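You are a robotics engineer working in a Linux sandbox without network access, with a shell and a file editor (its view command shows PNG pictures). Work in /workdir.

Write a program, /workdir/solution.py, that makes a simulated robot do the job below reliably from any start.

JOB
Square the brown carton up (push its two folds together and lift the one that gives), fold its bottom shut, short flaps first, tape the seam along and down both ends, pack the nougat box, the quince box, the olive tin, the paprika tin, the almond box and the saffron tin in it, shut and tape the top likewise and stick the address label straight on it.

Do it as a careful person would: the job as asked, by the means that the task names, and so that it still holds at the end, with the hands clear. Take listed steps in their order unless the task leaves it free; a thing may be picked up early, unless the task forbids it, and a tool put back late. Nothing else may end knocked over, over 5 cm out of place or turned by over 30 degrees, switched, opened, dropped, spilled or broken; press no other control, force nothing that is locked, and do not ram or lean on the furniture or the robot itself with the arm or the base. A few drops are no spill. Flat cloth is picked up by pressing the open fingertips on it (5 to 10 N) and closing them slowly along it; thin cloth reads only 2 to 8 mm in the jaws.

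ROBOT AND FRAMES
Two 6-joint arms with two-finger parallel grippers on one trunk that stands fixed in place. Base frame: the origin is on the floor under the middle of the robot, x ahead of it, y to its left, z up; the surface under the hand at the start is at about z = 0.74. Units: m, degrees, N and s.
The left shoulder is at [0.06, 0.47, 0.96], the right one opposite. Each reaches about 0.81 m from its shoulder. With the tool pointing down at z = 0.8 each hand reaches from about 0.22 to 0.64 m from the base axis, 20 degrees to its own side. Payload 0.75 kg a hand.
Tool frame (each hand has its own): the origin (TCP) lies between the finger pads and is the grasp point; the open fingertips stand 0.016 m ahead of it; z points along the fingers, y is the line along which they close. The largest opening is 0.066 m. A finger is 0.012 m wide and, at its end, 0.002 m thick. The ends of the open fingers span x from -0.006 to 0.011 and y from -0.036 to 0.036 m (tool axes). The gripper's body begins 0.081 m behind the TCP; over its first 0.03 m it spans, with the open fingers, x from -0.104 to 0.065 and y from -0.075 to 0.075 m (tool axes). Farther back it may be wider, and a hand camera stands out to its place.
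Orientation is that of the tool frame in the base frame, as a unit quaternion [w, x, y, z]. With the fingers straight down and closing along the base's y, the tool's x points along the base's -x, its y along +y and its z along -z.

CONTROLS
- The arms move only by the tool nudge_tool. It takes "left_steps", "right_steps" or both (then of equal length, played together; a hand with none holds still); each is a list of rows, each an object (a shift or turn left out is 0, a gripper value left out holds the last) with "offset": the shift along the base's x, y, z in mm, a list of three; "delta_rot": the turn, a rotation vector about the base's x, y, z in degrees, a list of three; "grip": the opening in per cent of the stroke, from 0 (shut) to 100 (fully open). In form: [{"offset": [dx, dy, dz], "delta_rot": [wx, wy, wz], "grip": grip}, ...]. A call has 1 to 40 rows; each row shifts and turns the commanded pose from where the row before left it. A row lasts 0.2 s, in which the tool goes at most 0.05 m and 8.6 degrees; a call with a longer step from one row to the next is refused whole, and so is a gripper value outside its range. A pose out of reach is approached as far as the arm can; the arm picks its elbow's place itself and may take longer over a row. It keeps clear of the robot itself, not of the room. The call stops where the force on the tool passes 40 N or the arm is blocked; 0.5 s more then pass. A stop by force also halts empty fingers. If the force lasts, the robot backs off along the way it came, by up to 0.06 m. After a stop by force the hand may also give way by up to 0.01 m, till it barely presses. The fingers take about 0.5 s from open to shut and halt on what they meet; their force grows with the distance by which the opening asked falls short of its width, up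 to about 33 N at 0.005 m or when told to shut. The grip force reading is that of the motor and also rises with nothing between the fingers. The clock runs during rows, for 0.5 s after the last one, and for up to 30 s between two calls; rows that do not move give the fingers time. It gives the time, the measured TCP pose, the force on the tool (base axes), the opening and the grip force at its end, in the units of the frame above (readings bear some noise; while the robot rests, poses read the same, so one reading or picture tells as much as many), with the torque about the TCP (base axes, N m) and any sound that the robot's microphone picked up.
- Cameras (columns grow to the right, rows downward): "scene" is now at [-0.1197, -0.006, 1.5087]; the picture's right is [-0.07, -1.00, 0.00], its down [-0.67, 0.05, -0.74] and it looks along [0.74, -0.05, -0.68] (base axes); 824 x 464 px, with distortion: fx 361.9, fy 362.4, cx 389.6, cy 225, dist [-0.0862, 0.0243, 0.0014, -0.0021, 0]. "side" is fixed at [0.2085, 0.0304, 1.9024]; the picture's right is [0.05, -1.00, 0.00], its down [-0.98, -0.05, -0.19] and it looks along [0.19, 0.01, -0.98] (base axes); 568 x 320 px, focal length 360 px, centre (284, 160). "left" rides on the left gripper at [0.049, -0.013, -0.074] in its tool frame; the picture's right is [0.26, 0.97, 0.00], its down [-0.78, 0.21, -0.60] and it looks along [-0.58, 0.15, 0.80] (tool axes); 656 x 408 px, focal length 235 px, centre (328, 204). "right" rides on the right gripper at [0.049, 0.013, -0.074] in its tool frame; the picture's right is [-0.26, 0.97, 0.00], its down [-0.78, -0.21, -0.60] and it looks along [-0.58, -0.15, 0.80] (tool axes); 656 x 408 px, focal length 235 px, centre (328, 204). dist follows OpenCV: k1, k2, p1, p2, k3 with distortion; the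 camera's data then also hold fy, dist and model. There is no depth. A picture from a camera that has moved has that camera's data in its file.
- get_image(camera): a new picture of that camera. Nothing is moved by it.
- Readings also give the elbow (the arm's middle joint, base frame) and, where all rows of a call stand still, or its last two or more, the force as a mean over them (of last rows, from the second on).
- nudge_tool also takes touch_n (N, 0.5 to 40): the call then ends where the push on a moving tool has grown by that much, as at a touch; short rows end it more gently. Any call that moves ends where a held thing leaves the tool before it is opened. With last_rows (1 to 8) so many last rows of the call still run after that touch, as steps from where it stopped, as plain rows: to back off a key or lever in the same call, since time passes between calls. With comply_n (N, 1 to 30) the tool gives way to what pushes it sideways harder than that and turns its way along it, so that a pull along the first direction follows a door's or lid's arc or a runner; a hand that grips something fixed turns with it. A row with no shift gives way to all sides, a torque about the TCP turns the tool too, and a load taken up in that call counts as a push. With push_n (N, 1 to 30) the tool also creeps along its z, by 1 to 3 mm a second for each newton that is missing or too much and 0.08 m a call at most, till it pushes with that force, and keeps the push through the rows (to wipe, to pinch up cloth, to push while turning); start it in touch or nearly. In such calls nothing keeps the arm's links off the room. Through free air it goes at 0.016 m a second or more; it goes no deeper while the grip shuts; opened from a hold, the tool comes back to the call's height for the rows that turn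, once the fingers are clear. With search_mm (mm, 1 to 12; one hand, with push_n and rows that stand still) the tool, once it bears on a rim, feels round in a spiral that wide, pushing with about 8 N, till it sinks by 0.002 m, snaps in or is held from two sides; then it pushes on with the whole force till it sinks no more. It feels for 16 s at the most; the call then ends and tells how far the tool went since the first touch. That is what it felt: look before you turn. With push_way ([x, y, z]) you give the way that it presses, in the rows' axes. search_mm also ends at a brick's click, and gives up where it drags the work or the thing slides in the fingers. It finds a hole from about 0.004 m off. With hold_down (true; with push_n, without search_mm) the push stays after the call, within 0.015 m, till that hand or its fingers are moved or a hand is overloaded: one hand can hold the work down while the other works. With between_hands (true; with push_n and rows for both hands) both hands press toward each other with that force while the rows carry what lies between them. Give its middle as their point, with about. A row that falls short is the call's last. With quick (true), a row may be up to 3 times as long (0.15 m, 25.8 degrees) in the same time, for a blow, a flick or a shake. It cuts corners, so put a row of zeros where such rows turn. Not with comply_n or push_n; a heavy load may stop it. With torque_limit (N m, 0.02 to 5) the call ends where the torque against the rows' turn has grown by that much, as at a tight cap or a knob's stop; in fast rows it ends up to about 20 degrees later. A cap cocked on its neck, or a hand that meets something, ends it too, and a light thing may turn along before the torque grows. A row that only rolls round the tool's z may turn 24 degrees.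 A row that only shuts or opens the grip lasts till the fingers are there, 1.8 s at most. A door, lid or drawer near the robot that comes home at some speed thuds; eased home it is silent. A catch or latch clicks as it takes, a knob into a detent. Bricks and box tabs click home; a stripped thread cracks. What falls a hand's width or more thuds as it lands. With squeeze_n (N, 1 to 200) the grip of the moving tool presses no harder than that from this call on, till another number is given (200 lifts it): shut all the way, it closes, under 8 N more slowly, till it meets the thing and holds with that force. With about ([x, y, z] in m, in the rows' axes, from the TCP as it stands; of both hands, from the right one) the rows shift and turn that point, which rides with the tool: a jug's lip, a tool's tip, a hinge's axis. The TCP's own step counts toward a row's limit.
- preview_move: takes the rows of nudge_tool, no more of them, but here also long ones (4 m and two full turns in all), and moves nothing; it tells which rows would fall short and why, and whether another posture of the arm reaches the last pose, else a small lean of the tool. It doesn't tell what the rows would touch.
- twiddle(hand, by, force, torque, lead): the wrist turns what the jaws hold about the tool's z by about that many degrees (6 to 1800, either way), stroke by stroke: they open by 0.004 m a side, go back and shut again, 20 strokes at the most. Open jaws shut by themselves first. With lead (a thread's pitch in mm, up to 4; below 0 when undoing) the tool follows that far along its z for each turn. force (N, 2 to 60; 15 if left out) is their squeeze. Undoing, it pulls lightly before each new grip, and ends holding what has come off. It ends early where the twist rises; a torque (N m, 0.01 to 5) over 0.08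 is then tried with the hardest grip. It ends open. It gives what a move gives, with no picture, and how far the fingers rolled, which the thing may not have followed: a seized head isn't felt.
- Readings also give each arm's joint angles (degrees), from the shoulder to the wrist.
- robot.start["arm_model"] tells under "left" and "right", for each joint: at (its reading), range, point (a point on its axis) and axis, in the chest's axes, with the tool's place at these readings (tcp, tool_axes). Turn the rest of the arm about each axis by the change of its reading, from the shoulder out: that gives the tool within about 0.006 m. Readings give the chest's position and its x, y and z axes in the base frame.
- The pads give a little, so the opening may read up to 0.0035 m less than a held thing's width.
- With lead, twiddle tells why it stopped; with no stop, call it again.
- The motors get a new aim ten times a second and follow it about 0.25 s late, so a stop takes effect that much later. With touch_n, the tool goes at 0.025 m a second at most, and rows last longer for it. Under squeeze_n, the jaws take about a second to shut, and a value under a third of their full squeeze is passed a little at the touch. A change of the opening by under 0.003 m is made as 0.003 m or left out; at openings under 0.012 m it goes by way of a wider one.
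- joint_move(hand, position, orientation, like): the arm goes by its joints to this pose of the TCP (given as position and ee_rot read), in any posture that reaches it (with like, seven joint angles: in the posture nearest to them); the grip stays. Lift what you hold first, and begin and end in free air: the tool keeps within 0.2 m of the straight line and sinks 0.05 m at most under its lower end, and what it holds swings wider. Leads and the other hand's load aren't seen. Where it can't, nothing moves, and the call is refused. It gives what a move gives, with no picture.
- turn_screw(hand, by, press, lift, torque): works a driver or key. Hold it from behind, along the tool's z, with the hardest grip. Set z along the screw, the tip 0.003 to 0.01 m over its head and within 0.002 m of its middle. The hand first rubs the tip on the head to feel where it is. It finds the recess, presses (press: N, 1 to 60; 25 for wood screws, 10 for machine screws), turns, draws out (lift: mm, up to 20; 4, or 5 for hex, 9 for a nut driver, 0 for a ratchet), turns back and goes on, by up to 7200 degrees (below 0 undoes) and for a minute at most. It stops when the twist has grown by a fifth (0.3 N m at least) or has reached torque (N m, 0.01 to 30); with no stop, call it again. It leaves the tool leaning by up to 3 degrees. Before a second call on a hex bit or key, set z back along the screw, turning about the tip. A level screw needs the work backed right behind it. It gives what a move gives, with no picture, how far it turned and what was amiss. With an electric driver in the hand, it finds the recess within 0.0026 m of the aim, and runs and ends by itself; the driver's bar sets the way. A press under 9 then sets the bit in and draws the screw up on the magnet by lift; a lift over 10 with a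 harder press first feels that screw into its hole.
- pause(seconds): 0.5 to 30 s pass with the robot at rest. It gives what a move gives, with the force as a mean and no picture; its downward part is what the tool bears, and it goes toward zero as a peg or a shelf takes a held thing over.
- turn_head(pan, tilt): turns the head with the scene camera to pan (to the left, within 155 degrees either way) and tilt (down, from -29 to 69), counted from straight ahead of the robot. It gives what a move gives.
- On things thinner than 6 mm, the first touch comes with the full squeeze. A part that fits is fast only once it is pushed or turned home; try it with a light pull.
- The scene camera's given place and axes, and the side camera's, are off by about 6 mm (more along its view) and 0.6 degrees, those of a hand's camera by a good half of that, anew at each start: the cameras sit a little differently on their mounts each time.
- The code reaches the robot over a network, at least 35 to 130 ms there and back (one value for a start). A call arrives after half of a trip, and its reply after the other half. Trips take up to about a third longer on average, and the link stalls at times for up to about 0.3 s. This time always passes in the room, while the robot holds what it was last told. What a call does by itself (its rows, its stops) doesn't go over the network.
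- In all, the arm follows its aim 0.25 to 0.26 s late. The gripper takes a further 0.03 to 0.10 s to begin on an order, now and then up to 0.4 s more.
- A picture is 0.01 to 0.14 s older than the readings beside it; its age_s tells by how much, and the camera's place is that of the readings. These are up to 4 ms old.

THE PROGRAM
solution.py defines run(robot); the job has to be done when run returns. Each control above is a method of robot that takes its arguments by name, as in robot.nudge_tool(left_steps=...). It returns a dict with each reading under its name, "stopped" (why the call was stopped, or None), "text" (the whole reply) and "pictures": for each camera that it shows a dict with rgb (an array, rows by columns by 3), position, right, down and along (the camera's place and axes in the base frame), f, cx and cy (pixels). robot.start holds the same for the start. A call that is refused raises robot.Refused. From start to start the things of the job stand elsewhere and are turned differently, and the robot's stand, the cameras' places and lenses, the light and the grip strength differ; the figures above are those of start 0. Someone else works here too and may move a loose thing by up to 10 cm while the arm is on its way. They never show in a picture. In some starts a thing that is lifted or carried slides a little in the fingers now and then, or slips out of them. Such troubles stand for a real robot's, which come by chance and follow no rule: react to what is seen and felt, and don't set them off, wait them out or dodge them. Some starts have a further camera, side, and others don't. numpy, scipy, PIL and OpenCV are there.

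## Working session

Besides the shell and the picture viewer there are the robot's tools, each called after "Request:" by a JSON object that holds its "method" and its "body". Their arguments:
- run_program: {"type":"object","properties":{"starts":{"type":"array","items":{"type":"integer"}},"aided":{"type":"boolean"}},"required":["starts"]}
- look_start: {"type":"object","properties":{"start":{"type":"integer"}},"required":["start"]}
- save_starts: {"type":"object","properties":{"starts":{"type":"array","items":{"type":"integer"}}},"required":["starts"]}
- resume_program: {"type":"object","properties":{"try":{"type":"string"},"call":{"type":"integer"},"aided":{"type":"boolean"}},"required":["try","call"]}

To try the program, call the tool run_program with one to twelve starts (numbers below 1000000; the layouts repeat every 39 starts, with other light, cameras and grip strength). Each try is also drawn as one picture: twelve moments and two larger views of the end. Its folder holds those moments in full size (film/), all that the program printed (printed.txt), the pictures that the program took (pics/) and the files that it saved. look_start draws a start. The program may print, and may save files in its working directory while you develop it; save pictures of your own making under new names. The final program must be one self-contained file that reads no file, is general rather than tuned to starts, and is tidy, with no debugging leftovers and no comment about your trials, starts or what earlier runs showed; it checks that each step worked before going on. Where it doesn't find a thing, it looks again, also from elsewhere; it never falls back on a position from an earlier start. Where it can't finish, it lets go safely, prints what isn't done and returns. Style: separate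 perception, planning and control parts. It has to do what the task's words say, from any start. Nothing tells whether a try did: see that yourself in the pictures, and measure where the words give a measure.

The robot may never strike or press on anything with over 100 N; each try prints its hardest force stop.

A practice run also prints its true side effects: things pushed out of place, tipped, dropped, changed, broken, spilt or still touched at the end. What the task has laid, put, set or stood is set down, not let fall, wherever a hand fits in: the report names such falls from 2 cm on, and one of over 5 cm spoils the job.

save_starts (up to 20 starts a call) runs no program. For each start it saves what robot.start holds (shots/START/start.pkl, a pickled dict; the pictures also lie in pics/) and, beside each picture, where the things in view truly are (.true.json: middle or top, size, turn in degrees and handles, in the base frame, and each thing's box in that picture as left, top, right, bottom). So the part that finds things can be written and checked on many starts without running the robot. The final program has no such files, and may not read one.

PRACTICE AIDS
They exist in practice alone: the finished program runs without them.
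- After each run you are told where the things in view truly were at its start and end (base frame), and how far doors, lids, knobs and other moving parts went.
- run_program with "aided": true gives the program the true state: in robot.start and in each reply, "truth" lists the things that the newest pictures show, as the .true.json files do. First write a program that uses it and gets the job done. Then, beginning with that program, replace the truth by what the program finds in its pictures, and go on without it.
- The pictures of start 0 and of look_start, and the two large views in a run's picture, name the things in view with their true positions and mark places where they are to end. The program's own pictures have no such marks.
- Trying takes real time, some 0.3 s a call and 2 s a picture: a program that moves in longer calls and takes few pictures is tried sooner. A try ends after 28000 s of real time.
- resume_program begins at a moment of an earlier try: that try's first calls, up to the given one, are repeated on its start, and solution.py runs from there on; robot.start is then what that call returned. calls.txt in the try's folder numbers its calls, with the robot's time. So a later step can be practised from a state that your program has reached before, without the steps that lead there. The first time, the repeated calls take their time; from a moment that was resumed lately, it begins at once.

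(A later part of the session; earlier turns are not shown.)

```bash
cd /workdir && cat src/b_vision.py
```

```text
# ======================================================================================
# Perception: pictures, and fitting boxes and cylinders to what they show
# ======================================================================================

TABLE = 0.74


def ramp(value, zero, one):
    return np.clip((value - zero) / (one - zero), 0, 1)


def sample(image, uv):
    """The picture's values at places given as rows by columns by 2; zero outside it."""
    uv = np.clip(uv, -99, 9999).astype(np.float32)
    return cv2.remap(image, uv[..., 0], uv[..., 1], cv2.INTER_LINEAR)


def disc(radius):
    return cv2.getStructuringElement(cv2.MORPH_ELLIPSE, (2 * int(radius) + 1,) * 2)


class View:
    """A picture, balanced on the white table, and the place of its camera."""

    def __init__(self, name, picture):
        self.name, self.picture = name, picture
        self.told = Pose(picture["position"], frame(picture["along"], x=np.array(picture["right"], float)))
        self.pose = self.told
        self.joints = None
        self.focal = vec(picture["f"], picture.get("fy", picture["f"]))
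        self.centre = vec(picture["cx"], picture["cy"]) - 0.5
        self.distortion = np.array(picture.get("dist", np.zeros(5)), float)
        self.rgb = picture["rgb"].astype(np.float32)
        self.clear = np.ones(self.rgb.shape[:2], np.float32)
        self.rgb /= self.white()
        r, g, b = cv2.split(cv2.GaussianBlur(self.rgb, (0, 0), 0.7))
        self.value = np.maximum(np.maximum(r, g), b)
        self.saturation = (self.value - np.minimum(np.minimum(r, g), b)) / (self.value + 0.03)
        self.hue = atan2d((g - b) * 0.866, r - (g + b) / 2)

    def white(self):
        table = np.stack(np.meshgrid(np.linspace(0.3, 0.6, 30), np.linspace(-0.6, 0.6, 90), [TABLE]), -1)[:, :, 0]
        for pixels in (sample(self.rgb, self.project(table)).reshape(-1, 3), self.rgb[::4, ::4].reshape(-1, 3)):
            pixels = pixels[pixels.min(1) > np.maximum(0.8 * pixels.max(1), 110)]
            if len(pixels) > 100:
                bluish = pixels[:, 2] / pixels[:, 0]
                pixels = pixels[bluish >= np.percentile(bluish, 30)]
                return np.median(pixels[pixels.min(1) >= np.median(pixels.min(1))], 0)
        return np.float32(215)

    def project(self, points, pose=None):
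        local = (pose or self.pose).inverse() @ points
        flat = local[..., :2] / np.maximum(local[..., 2:], 1e-3)
        if self.distortion.any():
            k1, k2, p1, p2, _ = self.distortion
            square = np.minimum((flat ** 2).sum(-1, keepdims=True), 4)
            skew = 2 * (flat @ (p2, p1))[..., None]
            flat = flat * (1 + k1 * square + k2 * square ** 2 + skew) + square * (p2, p1)
        return flat * self.focal + self.centre

    def hide(self, balls):
        """Marks where the robot, given as balls (x, y, z, radius), is in the picture."""
        height, width = self.clear.shape
        uv = np.stack(np.meshgrid(np.arange(1.5, width, 4), np.arange(1.5, height, 4)), -1)
        flat = cv2.undistortPoints(((uv - self.centre) / self.focal).reshape(-1, 1, 2), np.eye(3), self.distortion)
        rays = np.c_[flat[:, 0], np.ones(len(flat))]
        rays /= np.linalg.norm(rays, axis=1, keepdims=True)
        middles = self.pose.inverse() @ balls[:, :3]
        grazing = (middles ** 2).sum(1) - balls[:, 3] ** 2
        hit = (rays @ middles[grazing > 0].T > np.sqrt(grazing[grazing > 0])).any(1)
        self.clear = cv2.resize(np.float32(~hit).reshape(uv.shape[:2]), (width, height))

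    def tint(self, hue, width, least, most=2.0):
        """How well each pixel has this hue, and a saturation between least and most."""
        return np.float32(ramp(np.abs(wrap(self.hue - hue)), width + 5, width - 1)
                          * ramp(self.saturation, least - 0.05, least + 0.05)
                          * ramp(self.saturation, most + 0.05, most - 0.05))

    def on_plane(self, image, middle, radius, cell):
        """The picture as seen from above on the level plane through middle: x along rows, y down."""
        steps = np.arange(-round(radius / cell), round(radius / cell) + 1) * cell
        uv = self.project(np.stack(np.meshgrid(steps, steps, [0]), -1)[:, :, 0] + middle)
        return sample(image, uv) * sample(self.clear, uv)


class Box:
    """A box with these half sizes."""
    CORNERS = np.array(list(itertools.product((-1, 1), repeat=3)), float)
    EDGES = [(np.eye(3)[a], np.eye(3)[(a + 1) % 3] * i, np.eye(3)[(a + 2) % 3] * j)
             for a in range(3) for i in (-1, 1) for j in (-1, 1)]

    def __init__(self, pose, half):
        self.pose, self.half = pose, np.array(half, float)

    def corners(self):
        return self.pose @ (self.CORNERS * self.half)

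    def edges(self, eye, step):
        """In its own axes, for an eye there: points on the edges in sight, their direction, and the way out."""
        found = [np.zeros((0, 9))]
        for along, one, other in self.EDGES:
            facing = sum(eye @ side > abs(self.half @ side) for side in (one, other))
            count = int(2 * (self.half @ along) / step)
            if count and (facing == 1 or facing == 2 and self.half.min() > 0.004):
                middle = (one + other) * self.half
                out = unit(cross(along, middle - eye) if facing == 1 else one + other)
                points = middle + np.outer((np.arange(count) + 0.5) / count * 2 - 1, along * self.half)
                found.append(np.c_[points, np.tile(np.r_[along, out * np.sign(out @ middle)], (count, 1))])
        return np.split(np.concatenate(found), 3, axis=1)

    def blocks(self, eye, points, beyond=False):
        """Which rays from the eye meet it before their point (or, with beyond, anywhere)."""
        start, way = (eye - self.pose.p) @ self.pose.R, (points - eye) @ self.pose.R + 1e-12
        near, far = (-self.half - start) / way, (self.half - start) / way
        enters, leaves = np.minimum(near, far).max(1), np.maximum(near, far).min(1)
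        return (enters < leaves) & (leaves > 0) & (beyond | (enters < 1))

    def distance(self, points):
        outside = np.abs(self.pose.inverse() @ points) - self.half
        return np.linalg.norm(np.maximum(outside, 0), axis=-1) + np.minimum(outside.max(-1), 0)


class Cylinder(Box):
    """A cylinder about its z."""
    CORNERS = np.array([(cosd(a), sind(a), z) for a in range(0, 360, 20) for z in (-1, 1)])

    def __init__(self, pose, radius, half_height):
        super().__init__(pose, (radius, radius, half_height))

    def edges(self, eye, step):
        radius, _, height = self.half
        angles = np.linspace(0, 360, max(8, int(2 * np.pi * radius / step)), endpoint=False)
        out = np.c_[cosd(angles), sind(angles), 0 * angles]
        found = []
        for end in (-1, 1):
            rim, along = out * radius + Z * end * height, np.cross(Z, out)
            way = np.cross(along, rim - eye)
            way *= np.sign((way * rim).sum(1, keepdims=True)) / np.linalg.norm(way, axis=1, keepdims=True)
            found.append(np.c_[rim, along, way][(end * eye[2] > height) | (out @ eye > radius)])
            grazing = np.degrees(np.arccos(radius / max(norm(eye[:2]), radius)))
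            side = heading(atan2d(eye[1], eye[0]) + end * grazing)
            found += [np.r_[side * radius + Z * z, Z, side][None] for z in np.arange(step - height, height, step)]
        return np.split(np.concatenate(found), 3, axis=1)

    def blocks(self, eye, points, beyond=False):
        start, way = (eye - self.pose.p) @ self.pose.R, (points - eye) @ self.pose.R + 1e-12
        square = (way[:, :2] ** 2).sum(1)
        nearest = -(way[:, :2] @ start[:2]) / square
        chord = np.sqrt(np.maximum(nearest ** 2 - (start[:2] @ start[:2] - self.half[0] ** 2) / square, 0))
        low, high = np.sort([(-self.half[2] - start[2]) / way[:, 2], (self.half[2] - start[2]) / way[:, 2]], axis=0)
        enters, leaves = np.maximum(low, nearest - chord), np.minimum(high, nearest + chord)
        return (enters < leaves) & (leaves > 0) & (beyond | (enters < 1))

    def distance(self, points):
        local = self.pose.inverse() @ points
        outside = np.stack([np.linalg.norm(local[..., :2], axis=-1), np.abs(local[..., 2])], -1) - self.half[1:]
        return np.linalg.norm(np.maximum(outside, 0), axis=-1) + np.minimum(outside.max(-1), 0)


class Sheet:
    """A flat convex polygon, given anticlockwise in its own x and y."""

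    def __init__(self, pose, polygon):
        self.pose, self.starts = pose, np.c_[polygon, np.zeros(len(polygon))]
        self.sides = np.roll(self.starts, -1, 0) - self.starts

    def edges(self, eye, step):
        found = []
        for start, side in zip(self.starts, self.sides):
            out = unit(cross(side, start - eye))
            found += [np.r_[start + unit(side) * length, unit(side), out * np.sign(out @ cross(side, Z))]
                      for length in np.arange(step / 2, norm(side), step)]
        return np.split(np.array(found), 3, axis=1)

    def blocks(self, eye, points, beyond=False):
        start, way = (eye - self.pose.p) @ self.pose.R, (points - eye) @ self.pose.R + 1e-12
        part = -start[2] / way[:, 2]
        inside = np.cross(self.sides, (start + way * part[:, None])[:, None] - self.starts)[..., 2].min(1) > 0
        return inside & (beyond | (part < 1))


class Edge:
    """A straight piece of an outline, with the way out of the thing."""

    def __init__(self, start, end, out):
        self.pose, self.length = Pose(start, frame(end - start, x=out)), norm(end - start)

    def edges(self, eye, step):
        out = unit(cross(Z, eye))
        along = np.linspace(0.1, 0.9, 12)[:, None] * Z * self.length
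        return along, 0 * along + Z, 0 * along + out * np.sign(out[0])

    def blocks(self, eye, points, beyond=False):
        return np.zeros(len(points), bool)


class Outline:
    """Points on the edges of some parts that a view should show, and the edges found near them."""

    def __init__(self, parts, view, only=None, screens=()):
        eye, rows = view.pose.p, []
        for i in range(len(parts)) if only is None else only:
            pose = parts[i].pose
            local, along, out = parts[i].edges(pose.inverse() @ eye, max(4 * norm(pose.p - eye) / view.focal[0], 0.003))
            rows.append(np.c_[np.full(len(local), i), local, pose @ local, along @ pose.R.T, out @ pose.R.T])
        index, local, points, along, out = np.split(np.concatenate(rows), [1, 4, 7, 10], axis=1)
        uv = view.project(points)
        tangent = view.project(points + along * 1e-4) - uv
        normal = tangent[:, ::-1] * (1, -1) / (np.linalg.norm(tangent, axis=1, keepdims=True) + 1e-12)
        normal *= np.sign(((view.project(points + out * 1e-4) - uv) * normal).sum(1, keepdims=True))
        keep = (points - eye) @ view.pose.R[:, 2] > 0.02
        if len(uv):
            keep &= sample(view.clear, uv[None])[0] > 0.99
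        keep &= ~np.any([part.blocks(eye, points + out * 0.0012) for part in [*parts, *screens]], axis=0)
        self.view, self.index, self.local = view, index[keep, 0].astype(int), local[keep]
        self.points, self.uv, self.normal = points[keep], uv[keep], normal[keep]
        self.rim = ~np.any([part.blocks(eye, (points + out * 0.003)[keep], True) for part in parts], axis=0)
        self.offset, self.strength = np.zeros((2, keep.sum()))

    def search(self, reach, tint=None):
        """Seeks within reach pixels across each edge: on the rim for the end of the tint, else for any step."""
        if not len(self.uv):
            return self
        steps = np.arange(-reach - 3, reach + 4)
        across = self.uv[:, None] + self.normal[:, None] * steps[:, None]
        lines = [across + self.normal[:, None, ::-1] * (side, -side) for side in (-1.3, 0, 1.3)]
        colour = sum(sample(self.view.rgb, line) for line in lines) / 3

        def step_in(values):
            return (values[:, 4:-2] + values[:, 5:-1] - values[:, 2:-4] - values[:, 1:-5]) / 2

        change = step_in(colour)
        strength = np.linalg.norm(change, axis=2) / (colour[:, 3:-3].mean(2) + 0.25) * 2.5
        if tint is not None:
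            fading = -step_in(sum(sample(tint, line) for line in lines) / 3)
            strength = np.where(self.rim[:, None], fading * (1 + 0.2 * np.tanh(strength)), strength * (reach <= 4))
            change = change - 0.85 * change.mean(2, keepdims=True) * self.rim[:, None, None]
        strength = strength * (sample(self.view.clear, across)[:, 3:-3] > 0.99)
        best = (strength * (1 - 0.35 * np.abs(steps[3:-3]) / (reach + 1))).argmax(1)
        rows = np.arange(len(best))
        window = colour[rows[:, None], best[:, None] + np.arange(7)]
        slope = np.maximum(np.einsum("nsc,nc->ns", np.diff(window, axis=1), change[rows, best]), 0) ** 2 + 1e-12
        self.offset = best - reach + slope @ np.arange(-2.5, 3) / slope.sum(1)
        self.strength = np.minimum(strength[rows, best], 1)
        return self

    def misses(self, parts, pose=None):
        """How many pixels each point, as these parts have it, lies off the edge found for it."""
        axes, places = np.array([part.pose.R for part in parts]), np.array([part.pose.p for part in parts])
        points = places[self.index] + np.einsum("nij,nj->ni", axes[self.index], self.local)
        return ((self.view.project(points, pose) - self.uv) * self.normal).sum(1) - self.offset


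def fit(model, guess, spread, views, tint=None, reaches=(10, 6, 3, 2), cameras=None, screens=(), prior=None):
    """Adjusts the numbers of a model till its edges lie on those in the views.

    model turns the numbers into parts, cameras (if given) into the views' poses; spread tells how
    far each may be off. Returns them and the share of the rim that was found where it should be.
    """
    x, spread = np.array(guess, float), np.array(spread, float)
    prior = x.copy() if prior is None else prior
    tints = [tint and tint(view) for view in views]

    def misses(x):
        parts, poses = model(x), cameras(x) if cameras else [None] * len(views)
        return np.concatenate([outline.misses(parts, pose) for outline, pose in zip(outlines, poses)])

    for reach in reaches:
        for view, pose in zip(views, cameras(x) if cameras else ()):
            view.pose = pose
        outlines = [Outline(model(x), view, screens=screens).search(reach, t) for view, t in zip(views, tints)]
        trust = ramp(np.concatenate([outline.strength for outline in outlines]), 0.15, 0.5)
        left = misses(x)
        slopes = np.array([(misses(x + d * 1e-3) - left) / 1e-3 for d in np.diag(spread)]).T
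        move = np.zeros(len(x))
        for scale in np.linspace(max(reach / 2, 0.7), max(reach / 6, 0.7), 6):
            weighted = slopes.T * trust / (1 + ((left + slopes @ move) / scale) ** 2) / (4 + scale ** 2)
            move = -np.linalg.solve(weighted @ slopes + np.eye(len(x)), weighted @ left + (x - prior) / spread)
        x = x + move * spread
    for view, pose in zip(views, cameras(x) if cameras else ()):
        view.pose = pose
    return x, support(model(x), views, tint, screens)


def support(parts, views, tint=None, screens=()):
    """The share of the parts' rim that the views show where it should be."""
    outlines = [Outline(parts, view, screens=screens).search(3, tint and tint(view)) for view in views]
    found = sum((o.rim & (o.strength > 0.25) & (np.abs(o.offset) < 1.5)).sum() for o in outlines)
    return found / max(sum(o.rim.sum() for o in outlines), 20)


def match(view, likeness, model, middle, radius, yaws, cell=0.003, unlike=0):
    """Seeks a thing within radius of middle, by its likeness in each pixel.

    model turns (x, y, yaw) into parts, of which the first so many are unlike the thing.
    Returns the best (x, y, yaw) and its score, 1 at best.
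    """
    eye, shadows = view.pose.p, []
    for yaw in yaws:
        rays = [part.corners() - eye for part in model(vec(*middle[:2], yaw))]
        shadows.append([(eye + r * (middle[2] - eye[2]) / np.minimum(r[:, 2:], -0.02) - middle)[:, :2] for r in rays])
    border = 0.012
    half = int(np.ceil((max(np.abs(s).max() for shadow in shadows for s in shadow) + border) / cell)) + 1
    seen = view.on_plane(2 * likeness - 1, middle, (round(radius / cell) + half) * cell, cell)
    best = (-9.0, None)
    for yaw, shadow in zip(yaws, shadows):
        inside = np.zeros((2 * half + 1,) * 2, np.float32)
        for i, points in reversed(list(enumerate(shadow))):
            cv2.fillConvexPoly(inside, cv2.convexHull(np.int32((points / cell + half) * 16)), int(i >= unlike), shift=4)
        ring = cv2.dilate(inside, disc(border / cell)) - inside
        scores = cv2.matchTemplate(seen, 0.6 * inside / inside.sum() - 0.4 * ring / ring.sum(), cv2.TM_CCORR)
        _, score, _, place = cv2.minMaxLoc(scores)
        if score > best[0]:
            best = (score, vec(*(middle[:2] + (np.array(place) - len(scores) // 2) * cell), yaw))
    return best[1], best[0]


def edge_gauge(view, blur):
    """A function that tells how well an outline lies on edges of the picture, for each set of places of its points."""
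    soft = np.log(cv2.GaussianBlur(view.rgb, (0, 0), blur) + 0.15)
    slopes = [cv2.Sobel(soft, -1, 1 - k, k) * view.clear[..., None] * blur / 8 for k in (0, 1)]

    def gauge(outline, places):
        uv = view.project(places)
        across, along = (np.linalg.norm(sum(sample(slopes[k], uv) * way[:, k:k + 1] for k in (0, 1)), axis=2)
                         for way in (outline.normal, outline.normal[:, ::-1] * (1, -1)))
        return np.clip((across - along) / 0.1, -0.3, 1).mean(1)
    return gauge


def match_edges(view, model, guess, radius, turn, screens=(), cell=0.002):
    """The (x, y, yaw) near the guess at which the model's edges lie best on edges of the picture."""
    gauge = edge_gauge(view, max(0.6 * cell * view.focal[0] / norm(view.pose.p - model(guess)[0].pose.p), 0.8))
    steps = np.arange(-radius, radius + 1e-6, cell)
    shifts = np.array([(x, y, 0) for x in steps for y in steps])
    best = (-1.0, guess)
    for yaw in guess[2] + np.arange(-turn, turn + 1, 4):
        outline = Outline(model(vec(*guess[:2], yaw)), view, screens=screens)
        if len(outline.uv) > 10:
            scores = gauge(outline, outline.points + shifts[:, None])
            if scores.max() > best[0]:
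                best = (scores.max(), vec(*(guess[:2] + shifts[scores.argmax(), :2]), yaw))
    return best[1], best[0]
```

```bash
cd /workdir && cat src/c_things.py src/d_eyes.py
```

```text
# ======================================================================================
# Perception: the things of the job
# ======================================================================================

LYING, ON_FLAPS, UPRIGHT = "lying", "on its flaps", "upright"
LENGTH, WIDTH, HEIGHT, CARD, FLAP = 0.21, 0.14, 0.096, 0.004, 0.071
FAR, LEFT, NEAR, RIGHT = range(4)


def brown(view):
    return view.tint(32, 8, 0.24, 0.62)


class Carton:
    """The carton as a tube: x along its long walls, z toward the end that is being worked on.

    corner is the angle between the walls; flaps tells how far those of that end are folded in.
    """

    def __init__(self, x, y, yaw, corner, stance, flaps=(0, 0, 0, 0)):
        self.numbers, self.stance, self.flaps = vec(x, y, yaw, corner), stance, np.array(flaps, float)
        self.yaw, self.corner, self.u = yaw, corner, heading(yaw)
        self.w = cross(Z, self.u)
        if stance == LYING:
            self.pose = Pose(vec(x, y, TABLE + CARD + WIDTH / 2 * sind(corner)), frame(-self.w, x=self.u))
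        else:
            self.pose = Pose(vec(x, y, TABLE + HEIGHT / 2 + (FLAP if stance == ON_FLAPS else CARD / 2)), rot_z(yaw))
        self.middle = self.pose.p
        self.top = self.middle + Z * (HEIGHT + CARD) / 2

    def moved(self, numbers):
        return Carton(*numbers, *self.numbers[len(numbers):], self.stance, self.flaps)

    def with_flaps(self, angles):
        return Carton(*self.numbers, self.stance, [angles.get(side, old) for side, old in enumerate(self.flaps)])

    def facing(self, yaw):
        """The same standing carton, with its x the way that is nearer to yaw."""
        halves = round((yaw - self.yaw) / 180)
        return Carton(*self.numbers + (0, 0, 180 * halves, 0), self.stance, np.roll(self.flaps, 2 * halves))

    def wall(self, side):
        """The middle of a wall, with its y outward."""
        slant = heading(self.corner)
        centre, along = (slant * WIDTH / 2, X) if side % 2 else (X * LENGTH / 2, -slant)
        sign = 1 if side < 2 else -1
        out = cross(Z, along)
        return self.pose @ Pose(sign * (centre + out * CARD / 2), np.column_stack([sign * along, sign * out, Z]))

    def hinge(self, side, end=1):
        """The middle of a flap's crease, with its y outward and its z along the unfolded flap."""
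        return self.wall(side) @ Pose(Z * end * (HEIGHT / 2 - (0 if side % 2 else CARD)), np.diag([end, 1.0, end]))

    def flap(self, side, angle, end=1):
        pose = self.hinge(side, end) @ Pose(np.zeros(3), rot_x(angle)) @ Pose(Z * (FLAP + 0.001) / 2, np.eye(3))
        return Box(pose, ((LENGTH if side % 2 else WIDTH) / 2 - 0.0025, CARD / 2, (FLAP - 0.001) / 2))

    def parts(self):
        """The four flaps of the working end, the walls, and the other flaps."""
        return ([self.flap(side, self.flaps[side]) for side in range(4)]
                + [Box(self.wall(side), ((LENGTH if side % 2 else WIDTH) / 2, CARD / 2, HEIGHT / 2)) for side in range(4)]
                + [self.flap(side, 0, -1) for side in range(4) if self.stance != UPRIGHT])

    def model(self, numbers):
        return self.moved(numbers).parts()


def find_flat_carton(view):
    """The flat carton anywhere before the robot, and how sure that is."""
    flat = Carton(0.42, 0.05, 0, 2, LYING)
    rough, _ = match(view, brown(view), flat.model, flat.middle, 0.25, range(-180, 0, 6), 0.006)
    place, backing = fit(flat.model, rough, (0.02, 0.02, 6), [view], brown, (8, 5, 3))
    return flat.moved(place), backing


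def by_its_creases(flat, views):
    """The flat carton turned so that its x points to the fold that gives, as the slots of its upper side tell."""
    def darkness(carton, view):
        uv = view.project(carton.pose @ np.array([(-0.035 + dx, 0.004, z) for dx in (-0.012, -0.002, 0, 0.002, 0.012)
                                                  for z in (-0.1, -0.085, -0.07, 0.07, 0.085, 0.1)])).reshape(5, -1, 2)
        shade = sample(view.rgb.mean(2), uv)
        return ((np.minimum(shade[0], shade[4]) - shade[1:4].min(0)) * sample(view.clear, uv).min(0)).sum()

    return max((flat, flat.moved(flat.numbers + (0, 0, 180, 0))), key=lambda c: sum(darkness(c, view) for view in views))


def flap_evidence(carton, side, views, tints, screens):
    """How much of a flap's edges the views show where this carton has them, less what they lack."""
    parts, total = carton.parts(), 0.0
    for view, tint in zip(views, tints):
        outline = Outline(parts, view, [side], screens).search(2, tint)
        total += (np.minimum(outline.strength, 0.6) * np.exp(-outline.offset ** 2 / 2.5) - 0.17).sum()
    return total


def find_carton(expected, views, radius, flaps=None, screens=()):
    """The carton within radius of where it is expected, and how sure that is.

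    flaps: for each side whose flap may have moved, the least and the greatest angle.
    """
    tints, flaps = [brown(view) for view in views], flaps or {}
    turn = min(90, 15 + 400 * radius)
    place, _ = match(views[0], tints[0], expected.model, expected.middle, radius,
                     expected.yaw + np.arange(-turn, turn + 1, 4), 0.004)
    x, _ = fit(expected.model, np.r_[place, expected.corner], (0.008, 0.008, 4, 2), views, brown, (6, 4, 3), screens=screens)
    carton = expected.moved(x)
    spread = np.r_[0.004, 0.004, 2, 2, [5 if side in flaps else 2 for side in range(4)]]
    for _ in range(2 if flaps else 1):
        for side, (least, most) in flaps.items():
            angles = np.arange(least, most + 1, 4)
            scores = [flap_evidence(carton.with_flaps({side: a}), side, views, tints, screens) for a in angles]
            carton = carton.with_flaps({side: angles[np.argmax(scores - 0.01 * np.abs(angles - expected.flaps[side]))]})
        x, backing = fit(lambda x: Carton(*x[:4], expected.stance, x[4:]).parts(), np.r_[carton.numbers, carton.flaps],
                         spread, views, brown, (3, 2, 2), screens=screens)
        carton = Carton(*x[:4], expected.stance, x[4:])
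    return carton, backing


def find_lying_carton(expected, views):
    """The carton on its side, however far it stands open."""
    def score(corner):
        guess = Carton(*expected.numbers[:3], corner, LYING)
        place, likeness = match(views[0], brown(views[0]), guess.model, guess.middle, 0.1, guess.yaw + np.arange(-24, 25, 6), 0.005)
        return likeness, guess.moved(place)

    guesses = sorted(map(score, (2, 20, 40, 55, 70, 85, 100)), key=lambda item: -item[0])
    return max((find_carton(guess, views, 0.01) for _, guess in guesses[:3]), key=lambda item: item[1])


GOODS = {  # size, and hue, its tolerance and least saturation
    "nougat box": ((0.100, 0.042, 0.024), None),
    "quince box": ((0.066, 0.046, 0.034), (29, 8, 0.54)),
    "olive tin": ((0.066, 0.044, 0.030), (92, 20, 0.25)),
    "paprika tin": ((0.050, 0.036, 0.040), (3, 10, 0.45)),
    "almond box": ((0.060, 0.040, 0.036), (-145, 15, 0.35)),
    "saffron tin": ((0.042, 0.034, 0.024), (50, 7, 0.55)),
}
BOARD = vec(0.2, 0.3, 0.01)


def lying_box(size, foot):
    """The model of a box that stands level; a fourth number, if any, raises it."""
    return lambda x: [Box(Pose(vec(x[0], x[1], foot + size[2] / 2 + sum(x[3:])), rot_z(x[2])), np.array(size) / 2)]


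def pale_wood(view):
    return view.tint(41, 7, 0.12, 0.31)


def lettered_cream(view):
    """Pale, with dark lettering near."""
    stroke = disc(max(2, 0.007 * view.focal[0] / (view.pose.p[2] - TABLE)))
    paper = cv2.morphologyEx(view.rgb, cv2.MORPH_CLOSE, stroke)
    light = paper.max(2)
    pale = ramp((light - paper.min(2)) / (light + 0.03), 0.19, 0.11) * ramp(light, 0.6, 0.8)
    ink = ramp((paper - view.rgb).mean(2) / (light + 0.03), 0.08, 0.2) * cv2.erode(pale, disc(1))
    return np.float32(pale * ramp(cv2.blur(cv2.dilate(ink, stroke), (2 * len(stroke) - 1,) * 2), 0.05, 0.4))


def goods_tint(name, view):
    colour = GOODS[name][1]
    return colour and view.tint(*colour)


def yaw_of(pose):
    return atan2d(pose.R[1, 0], pose.R[0, 0])


def find_goods(name, view, middle, radius, foot, size=None):
    """One of the goods as a box, and how sure that is."""
    size, tint = size or GOODS[name][0], goods_tint(name, view)
    model = lying_box(size, foot)
    sought = lying_box((*size[:2], 0), foot + size[2]) if tint is None else model
    likeness, place = lettered_cream(view) if tint is None else tint, middle
    for span in (radius, 0.02):
        place, score = match(view, likeness, sought, vec(*place[:2], foot + size[2]), span, range(0, 180, 6), 0.002)
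    place, backing = fit(model, place, (0.005, 0.005, 6), [view], lambda view: tint, (4, 3, 2))
    return model(place)[0], min(2 * score, 0.3 + backing)


def box_close_up(box, view, screens=()):
    """A box that is roughly known, by its edges alone: from near, glare takes its colours."""
    model = lying_box(2 * box.half, box.pose.p[2] - box.half[2])
    place, score = match_edges(view, model, vec(*box.pose.p[:2], yaw_of(box.pose)), 0.03, 48, screens)
    place, _ = fit(model, place, (0.003, 0.003, 4), [view], None, (3, 2), screens=screens)
    return model(place)[0], score


def find_board(view):
    model = lying_box(BOARD, TABLE)
    wares = np.max([goods_tint(name, view) for name in GOODS if GOODS[name][1]], axis=0)
    likeness = np.maximum(pale_wood(view), 0.8 * wares)
    place, score = match(view, likeness, model, vec(0.48, 0.38, TABLE), 0.25, range(0, 180, 5), 0.005)
    place, _ = fit(model, place, (0.01, 0.01, 5), [view], pale_wood, (5, 3))
    return model(place), 2 * score


ROLLER = 0.012
GUN_HEIGHT = TABLE + 0.029
GUN_CENTRE = vec(-0.14, 0.052, 0)
GUN_BALLS = np.array([(0, 0, 0, 0.027), (-0.04, 0.018, 0, 0.034), (-0.104, 0.061, 0, 0.06), (-0.16, 0.035, 0, 0.035)]
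                     + [(x, 0.035, 0, 0.019) for x in (-0.21, -0.245, -0.28)])


def gun_parts(pose):
    """The hub, handle and roll of the tape gun: its origin is in the roller, x to the nose, y to the roll."""
    def at(*place):
        return pose @ Pose(vec(*place), np.eye(3))

    return [Cylinder(at(-0.104, 0.061, 0), 0.038, 0.0255), Box(at(-0.228, 0.035, 0), (0.0645, 0.009, 0.0155)),
            Cylinder(at(-0.104, 0.061, 0), 0.054, 0.025)]


def whole_gun(pose):
    return gun_parts(pose) + [Box(pose @ Pose(vec(-0.085, 0.012, 0), np.eye(3)), (0.098, 0.025, 0.029))]


def lying_gun(x):
    """The gun's pose on the table, from the place of its middle."""
    return Pose(vec(x[0], x[1], GUN_HEIGHT), rot_z(x[2])) @ Pose(-GUN_CENTRE, np.eye(3))


def gun_green(view):
    return view.tint(145, 25, 0.17)


def gun_colours(view):
    return np.maximum(gun_green(view), view.tint(30, 9, 0.46))


def find_gun(view, middle, radius):
    def greens(x):
        hub, handle, _ = gun_parts(lying_gun(x))
        return [Cylinder(hub.pose + Z * hub.half[2], hub.half[0], 0), handle]

    place = middle
    for span, yaws in ((radius, range(-180, 180, 8)), (0.02, None)):
        place, score = match(view, gun_green(view), greens, vec(*place[:2], GUN_HEIGHT + 0.02), span,
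                             yaws or place[2] + np.arange(-8, 9, 2))
    return gun_close_up(lying_gun(place), view)[0], 1.5 * score


def gun_close_up(gun, view):
    """The lying gun whose place is known to a centimetre or two."""
    reach = 0.022 * view.focal[0] / norm(view.pose.p - gun.p)
    place, _ = fit(lambda x: gun_parts(lying_gun(x)), vec(*(gun @ GUN_CENTRE)[:2], yaw_of(gun)), (0.008, 0.008, 4), [view],
                   gun_colours, np.geomspace(reach, 2, 5).round().astype(int))
    return lying_gun(place), support(gun_parts(lying_gun(place)), [view])


GUN_PLATE = [(-0.181, 0.0155), (0.003, -0.005), (0.005, 0.008), (-0.07, 0.073), (-0.181, 0.073)]


def held_gun_parts(pose):
    """From aside, the side plate, the roller and the tape that leads to it show too."""
    return gun_parts(pose) + [Sheet(pose - pose.R[:, 2] * 0.028, GUN_PLATE), Cylinder(pose, ROLLER, 0.025),
                              Box(pose @ Pose(vec(-0.033, 0.04, 0), rot_z(-63.6)), (0.05, 0, 0.025))]


def find_held_gun(gun, held_at, view, screens):
    """The gun, which may have slid and twisted about this point of its handle, and how sure that is."""
    def slid(x):
        return gun @ Pose(held_at + x[:3], from_rotvec(x[3:])) @ Pose(-held_at, np.eye(3))

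    def model(x):
        return held_gun_parts(slid(x))

    gauge, outline = edge_gauge(view, 1.0), Outline(model(np.zeros(6)), view, screens=screens)
    if len(outline.uv) < 30:
        return gun, 0
    slips = np.array([(slide, 0, rise, -lever * skew, twist, lever) for slide in np.arange(-0.008, 0.017, 0.004) for rise in (-0.003, 0.002)
                      for twist in np.arange(-9, 9.1, 1.5) for lever in np.arange(-6, 8.1, 2) for skew in (0, 1)])
    points = gun.inverse() @ outline.points
    scores = gauge(outline, np.array([slid(x) @ points for x in slips]))
    x, _ = fit(model, slips[scores.argmax()], (0.004, 0.002, 0.002, 1.5, 1.5, 1.5), [view], None, (3, 2, 2), screens=screens)
    return slid(x), scores.max()


LABEL = vec(0.09, 0.06, 0)
LABEL_HEIGHT = TABLE + 0.0755
FEEDER = vec(0.1086, 0.118, 0.074)


def feeder_parts(x):
    """The label and the feeder under it, from the label's middle and the way into the feeder."""
    label = Pose(vec(x[0], x[1], LABEL_HEIGHT), rot_z(x[2]))
    return [Box(label, LABEL / 2), Box(label @ Pose(vec(0.0425, 0, -0.0385), np.eye(3)), FEEDER / 2)]


def slate(view):
    bluish = np.maximum(ramp(view.saturation, 0.25, 0.15), ramp(np.abs(wrap(view.hue + 140)), 45, 30))
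    return np.float32(ramp(view.value, 0.74, 0.6) * bluish)


def find_feeder(views, middle, radius):
    view, place = views[0], middle
    for span in (radius, 0.02):
        place, score = match(view, slate(view), feeder_parts, vec(*place[:2], LABEL_HEIGHT), span, range(-84, 85, 6), unlike=1)
    body = feeder_parts(place)[1].pose.p
    guesses = [vec(*(body - 0.0425 * heading(yaw))[:2], yaw) for yaw in place[2] + vec(0, 90, -90) if abs(yaw) < 100]
    place, _ = max((match_edges(view, feeder_parts, guess, 0.024, 12) for guess in guesses), key=lambda item: item[1])
    place, backing = fit(feeder_parts, place, (0.004, 0.004, 4), views, None, (4, 3, 2))
    return feeder_parts(place), min(2 * score, 0.3 + backing)


def leaflet_parts(x):
    """The leaflet on its stand, from the middle of its foot."""
    foot = Pose(vec(x[0], x[1], TABLE), rot_z(x[2]) @ rot_y(33))
    return [Box(foot @ Pose(Z * 0.158, np.eye(3)), (0.003, 0.21, 0.158))]


def find_leaflet(view):
    """By its rows of drawings on white."""
    stroke = disc(0.036 * view.focal[0])
    paper = cv2.morphologyEx(view.rgb.min(2), cv2.MORPH_CLOSE, stroke)
    drawn = ramp(paper - view.rgb.min(2), 0.15, 0.3)
    likeness = np.float32(ramp(paper, 0.6, 0.75) * ramp(cv2.morphologyEx(drawn, cv2.MORPH_CLOSE, stroke), 0.2, 0.6))
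    place = vec(0.66, 0.05)
    for radius in (0.25, 0.08, 0.03):
        place, score = match(view, likeness, leaflet_parts, vec(*place[:2], TABLE), radius, range(-30, 31, 6), 0.008)
    place, _ = fit(leaflet_parts, place, (0.02, 0.02, 5), [view], None, (8, 5, 3))
    return leaflet_parts(place), 2 * score

# ======================================================================================
# Perception: where the cameras and the hands truly are
# ======================================================================================

ZERO_SPREAD = vec(1.5, 0.4, 0.4, 2.5, 2.0, 2.0)
MOUNT_SPREAD = vec(0.003, 0.003, 0.005, 0.35, 0.35, 0.35)
FINGER_EDGES = [Edge(vec(*start) * (1, side, 1), vec(*end) * (1, side, 1), vec(*out) * (1, side, 1))
                for side in (1, -1) for start, end, out in (
                    ((0.0087, 0.033, 0.016), (0.0159, 0.0491, -0.02), X),
                    ((0.0098, 0.033, 0.016), (-0.0022, 0.033, 0.016), Z),
                    ((-0.0022, 0.033, 0.016), (-0.0102, 0.033, -0.03), -X - Y))]
HEAD_SPREAD = vec(0.006, 0.006, 0.01, 0.6, 0.6, 0.6)


def small_pose(numbers):
    return Pose(numbers[:3], from_rotvec(numbers[3:]))


def told_tool(hand, reply):
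    w, x, y, z = reply[hand + "_ee_rot"]
    return Pose(reply[hand + "_position"], Rotation.from_quat([x, y, z, w]).as_matrix())


class Eyes:
    """The cameras, and the errors of their mounts and of the joints' zeros."""

    def __init__(self, start):
        self.mounts = {h: told_tool(h, start).inverse() @ View(h, start["pictures"][h]).told for h in HANDS}
        self.errors = np.zeros(30)

    def zero(self, hand, errors=None):
        return (self.errors if errors is None else errors)[12 * HANDS.index(hand):][:6]

    def hand_camera(self, hand, read, errors):
        tool = forward(hand, read + self.zero(hand, errors))
        return tool @ self.mounts[hand] @ small_pose(errors[12 * HANDS.index(hand) + 6:][:6])

    def place(self, view, errors):
        if view.name in HANDS:
            return self.hand_camera(view.name, view.joints, errors)
        return view.told @ small_pose(errors[24:])

    def view(self, name, picture, read, balls):
        """read: the joint readings of each arm; balls: what of the robot may be in the way."""
        view = View(name, picture)
        if name in HANDS:
            view.joints = inverse(name, view.told @ self.mounts[name].inverse(), read[name])
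            view.joints = read[name] if view.joints is None else view.joints
        view.pose = self.place(view, self.errors)
        view.hide(balls)
        return view

    def mount_error(self, hand, views):
        """How the camera sits, from where its pictures show the open fingers."""
        view = View(hand, dict(views[0].picture, rgb=np.median([view.picture["rgb"] for view in views], axis=0)))
        error, backing = fit(lambda x: FINGER_EDGES, np.zeros(6), MOUNT_SPREAD, [view],
                             lambda view: np.float32(ramp(view.value, 0.62, 0.4)), (40, 30, 20, 12, 8, 4, 3, 2),
                             lambda x: [self.mounts[hand] @ small_pose(x)])
        return error * (backing > 0.4)

    def calibrate(self, carton, views):
        """Fits the errors so that all views agree on the flat carton; returns it, and each view's support."""
        for i, hand in enumerate(HANDS):
            self.errors[12 * i + 6:][:6] = self.mount_error(hand, [view for view in views if view.name == hand])
        known = MOUNT_SPREAD * (0.2, 0.2, 0.12, 1, 1, 1)
        spread = np.r_[0.01, 0.01, 1, 0.5, ZERO_SPREAD, known, ZERO_SPREAD, known, HEAD_SPREAD]
        x, _ = fit(lambda x: carton.model(x[:4]), np.r_[carton.numbers, self.errors], spread, views, brown,
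                   (40, 25, 14, 8, 4, 3, 2), lambda x: [self.place(view, x[4:]) for view in views])
        self.errors, carton = x[4:], carton.moved(x[:4])
        return carton, [support(carton.parts(), [view], brown) for view in views]

    def telling_postures(self, hand, postures, count):
        """Those of the postures whose pictures together tell most about the hand's errors."""
        spread = np.r_[ZERO_SPREAD, MOUNT_SPREAD, ZERO_SPREAD, MOUNT_SPREAD][:12]
        slopes = []
        for q in postures:
            base, columns = self.hand_camera(hand, q, 0 * self.errors), []
            for i in range(12):
                errors = np.zeros(30)
                errors[12 * HANDS.index(hand) + i] = spread[i]
                moved = self.hand_camera(hand, q, errors)
                columns.append(np.r_[(moved.p - base.p) / 0.001, to_rotvec(moved.R @ base.R.T) / 0.2])
            slopes.append(np.array(columns))
        known, chosen = np.eye(12), []
        for _ in range(count):
            best = min(set(range(len(postures))) - set(chosen),
                       key=lambda i: np.trace(np.linalg.inv(known + slopes[i] @ slopes[i].T)))
            known, chosen = known + slopes[best] @ slopes[best].T, chosen + [best]
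        return [postures[i] for i in chosen]
```

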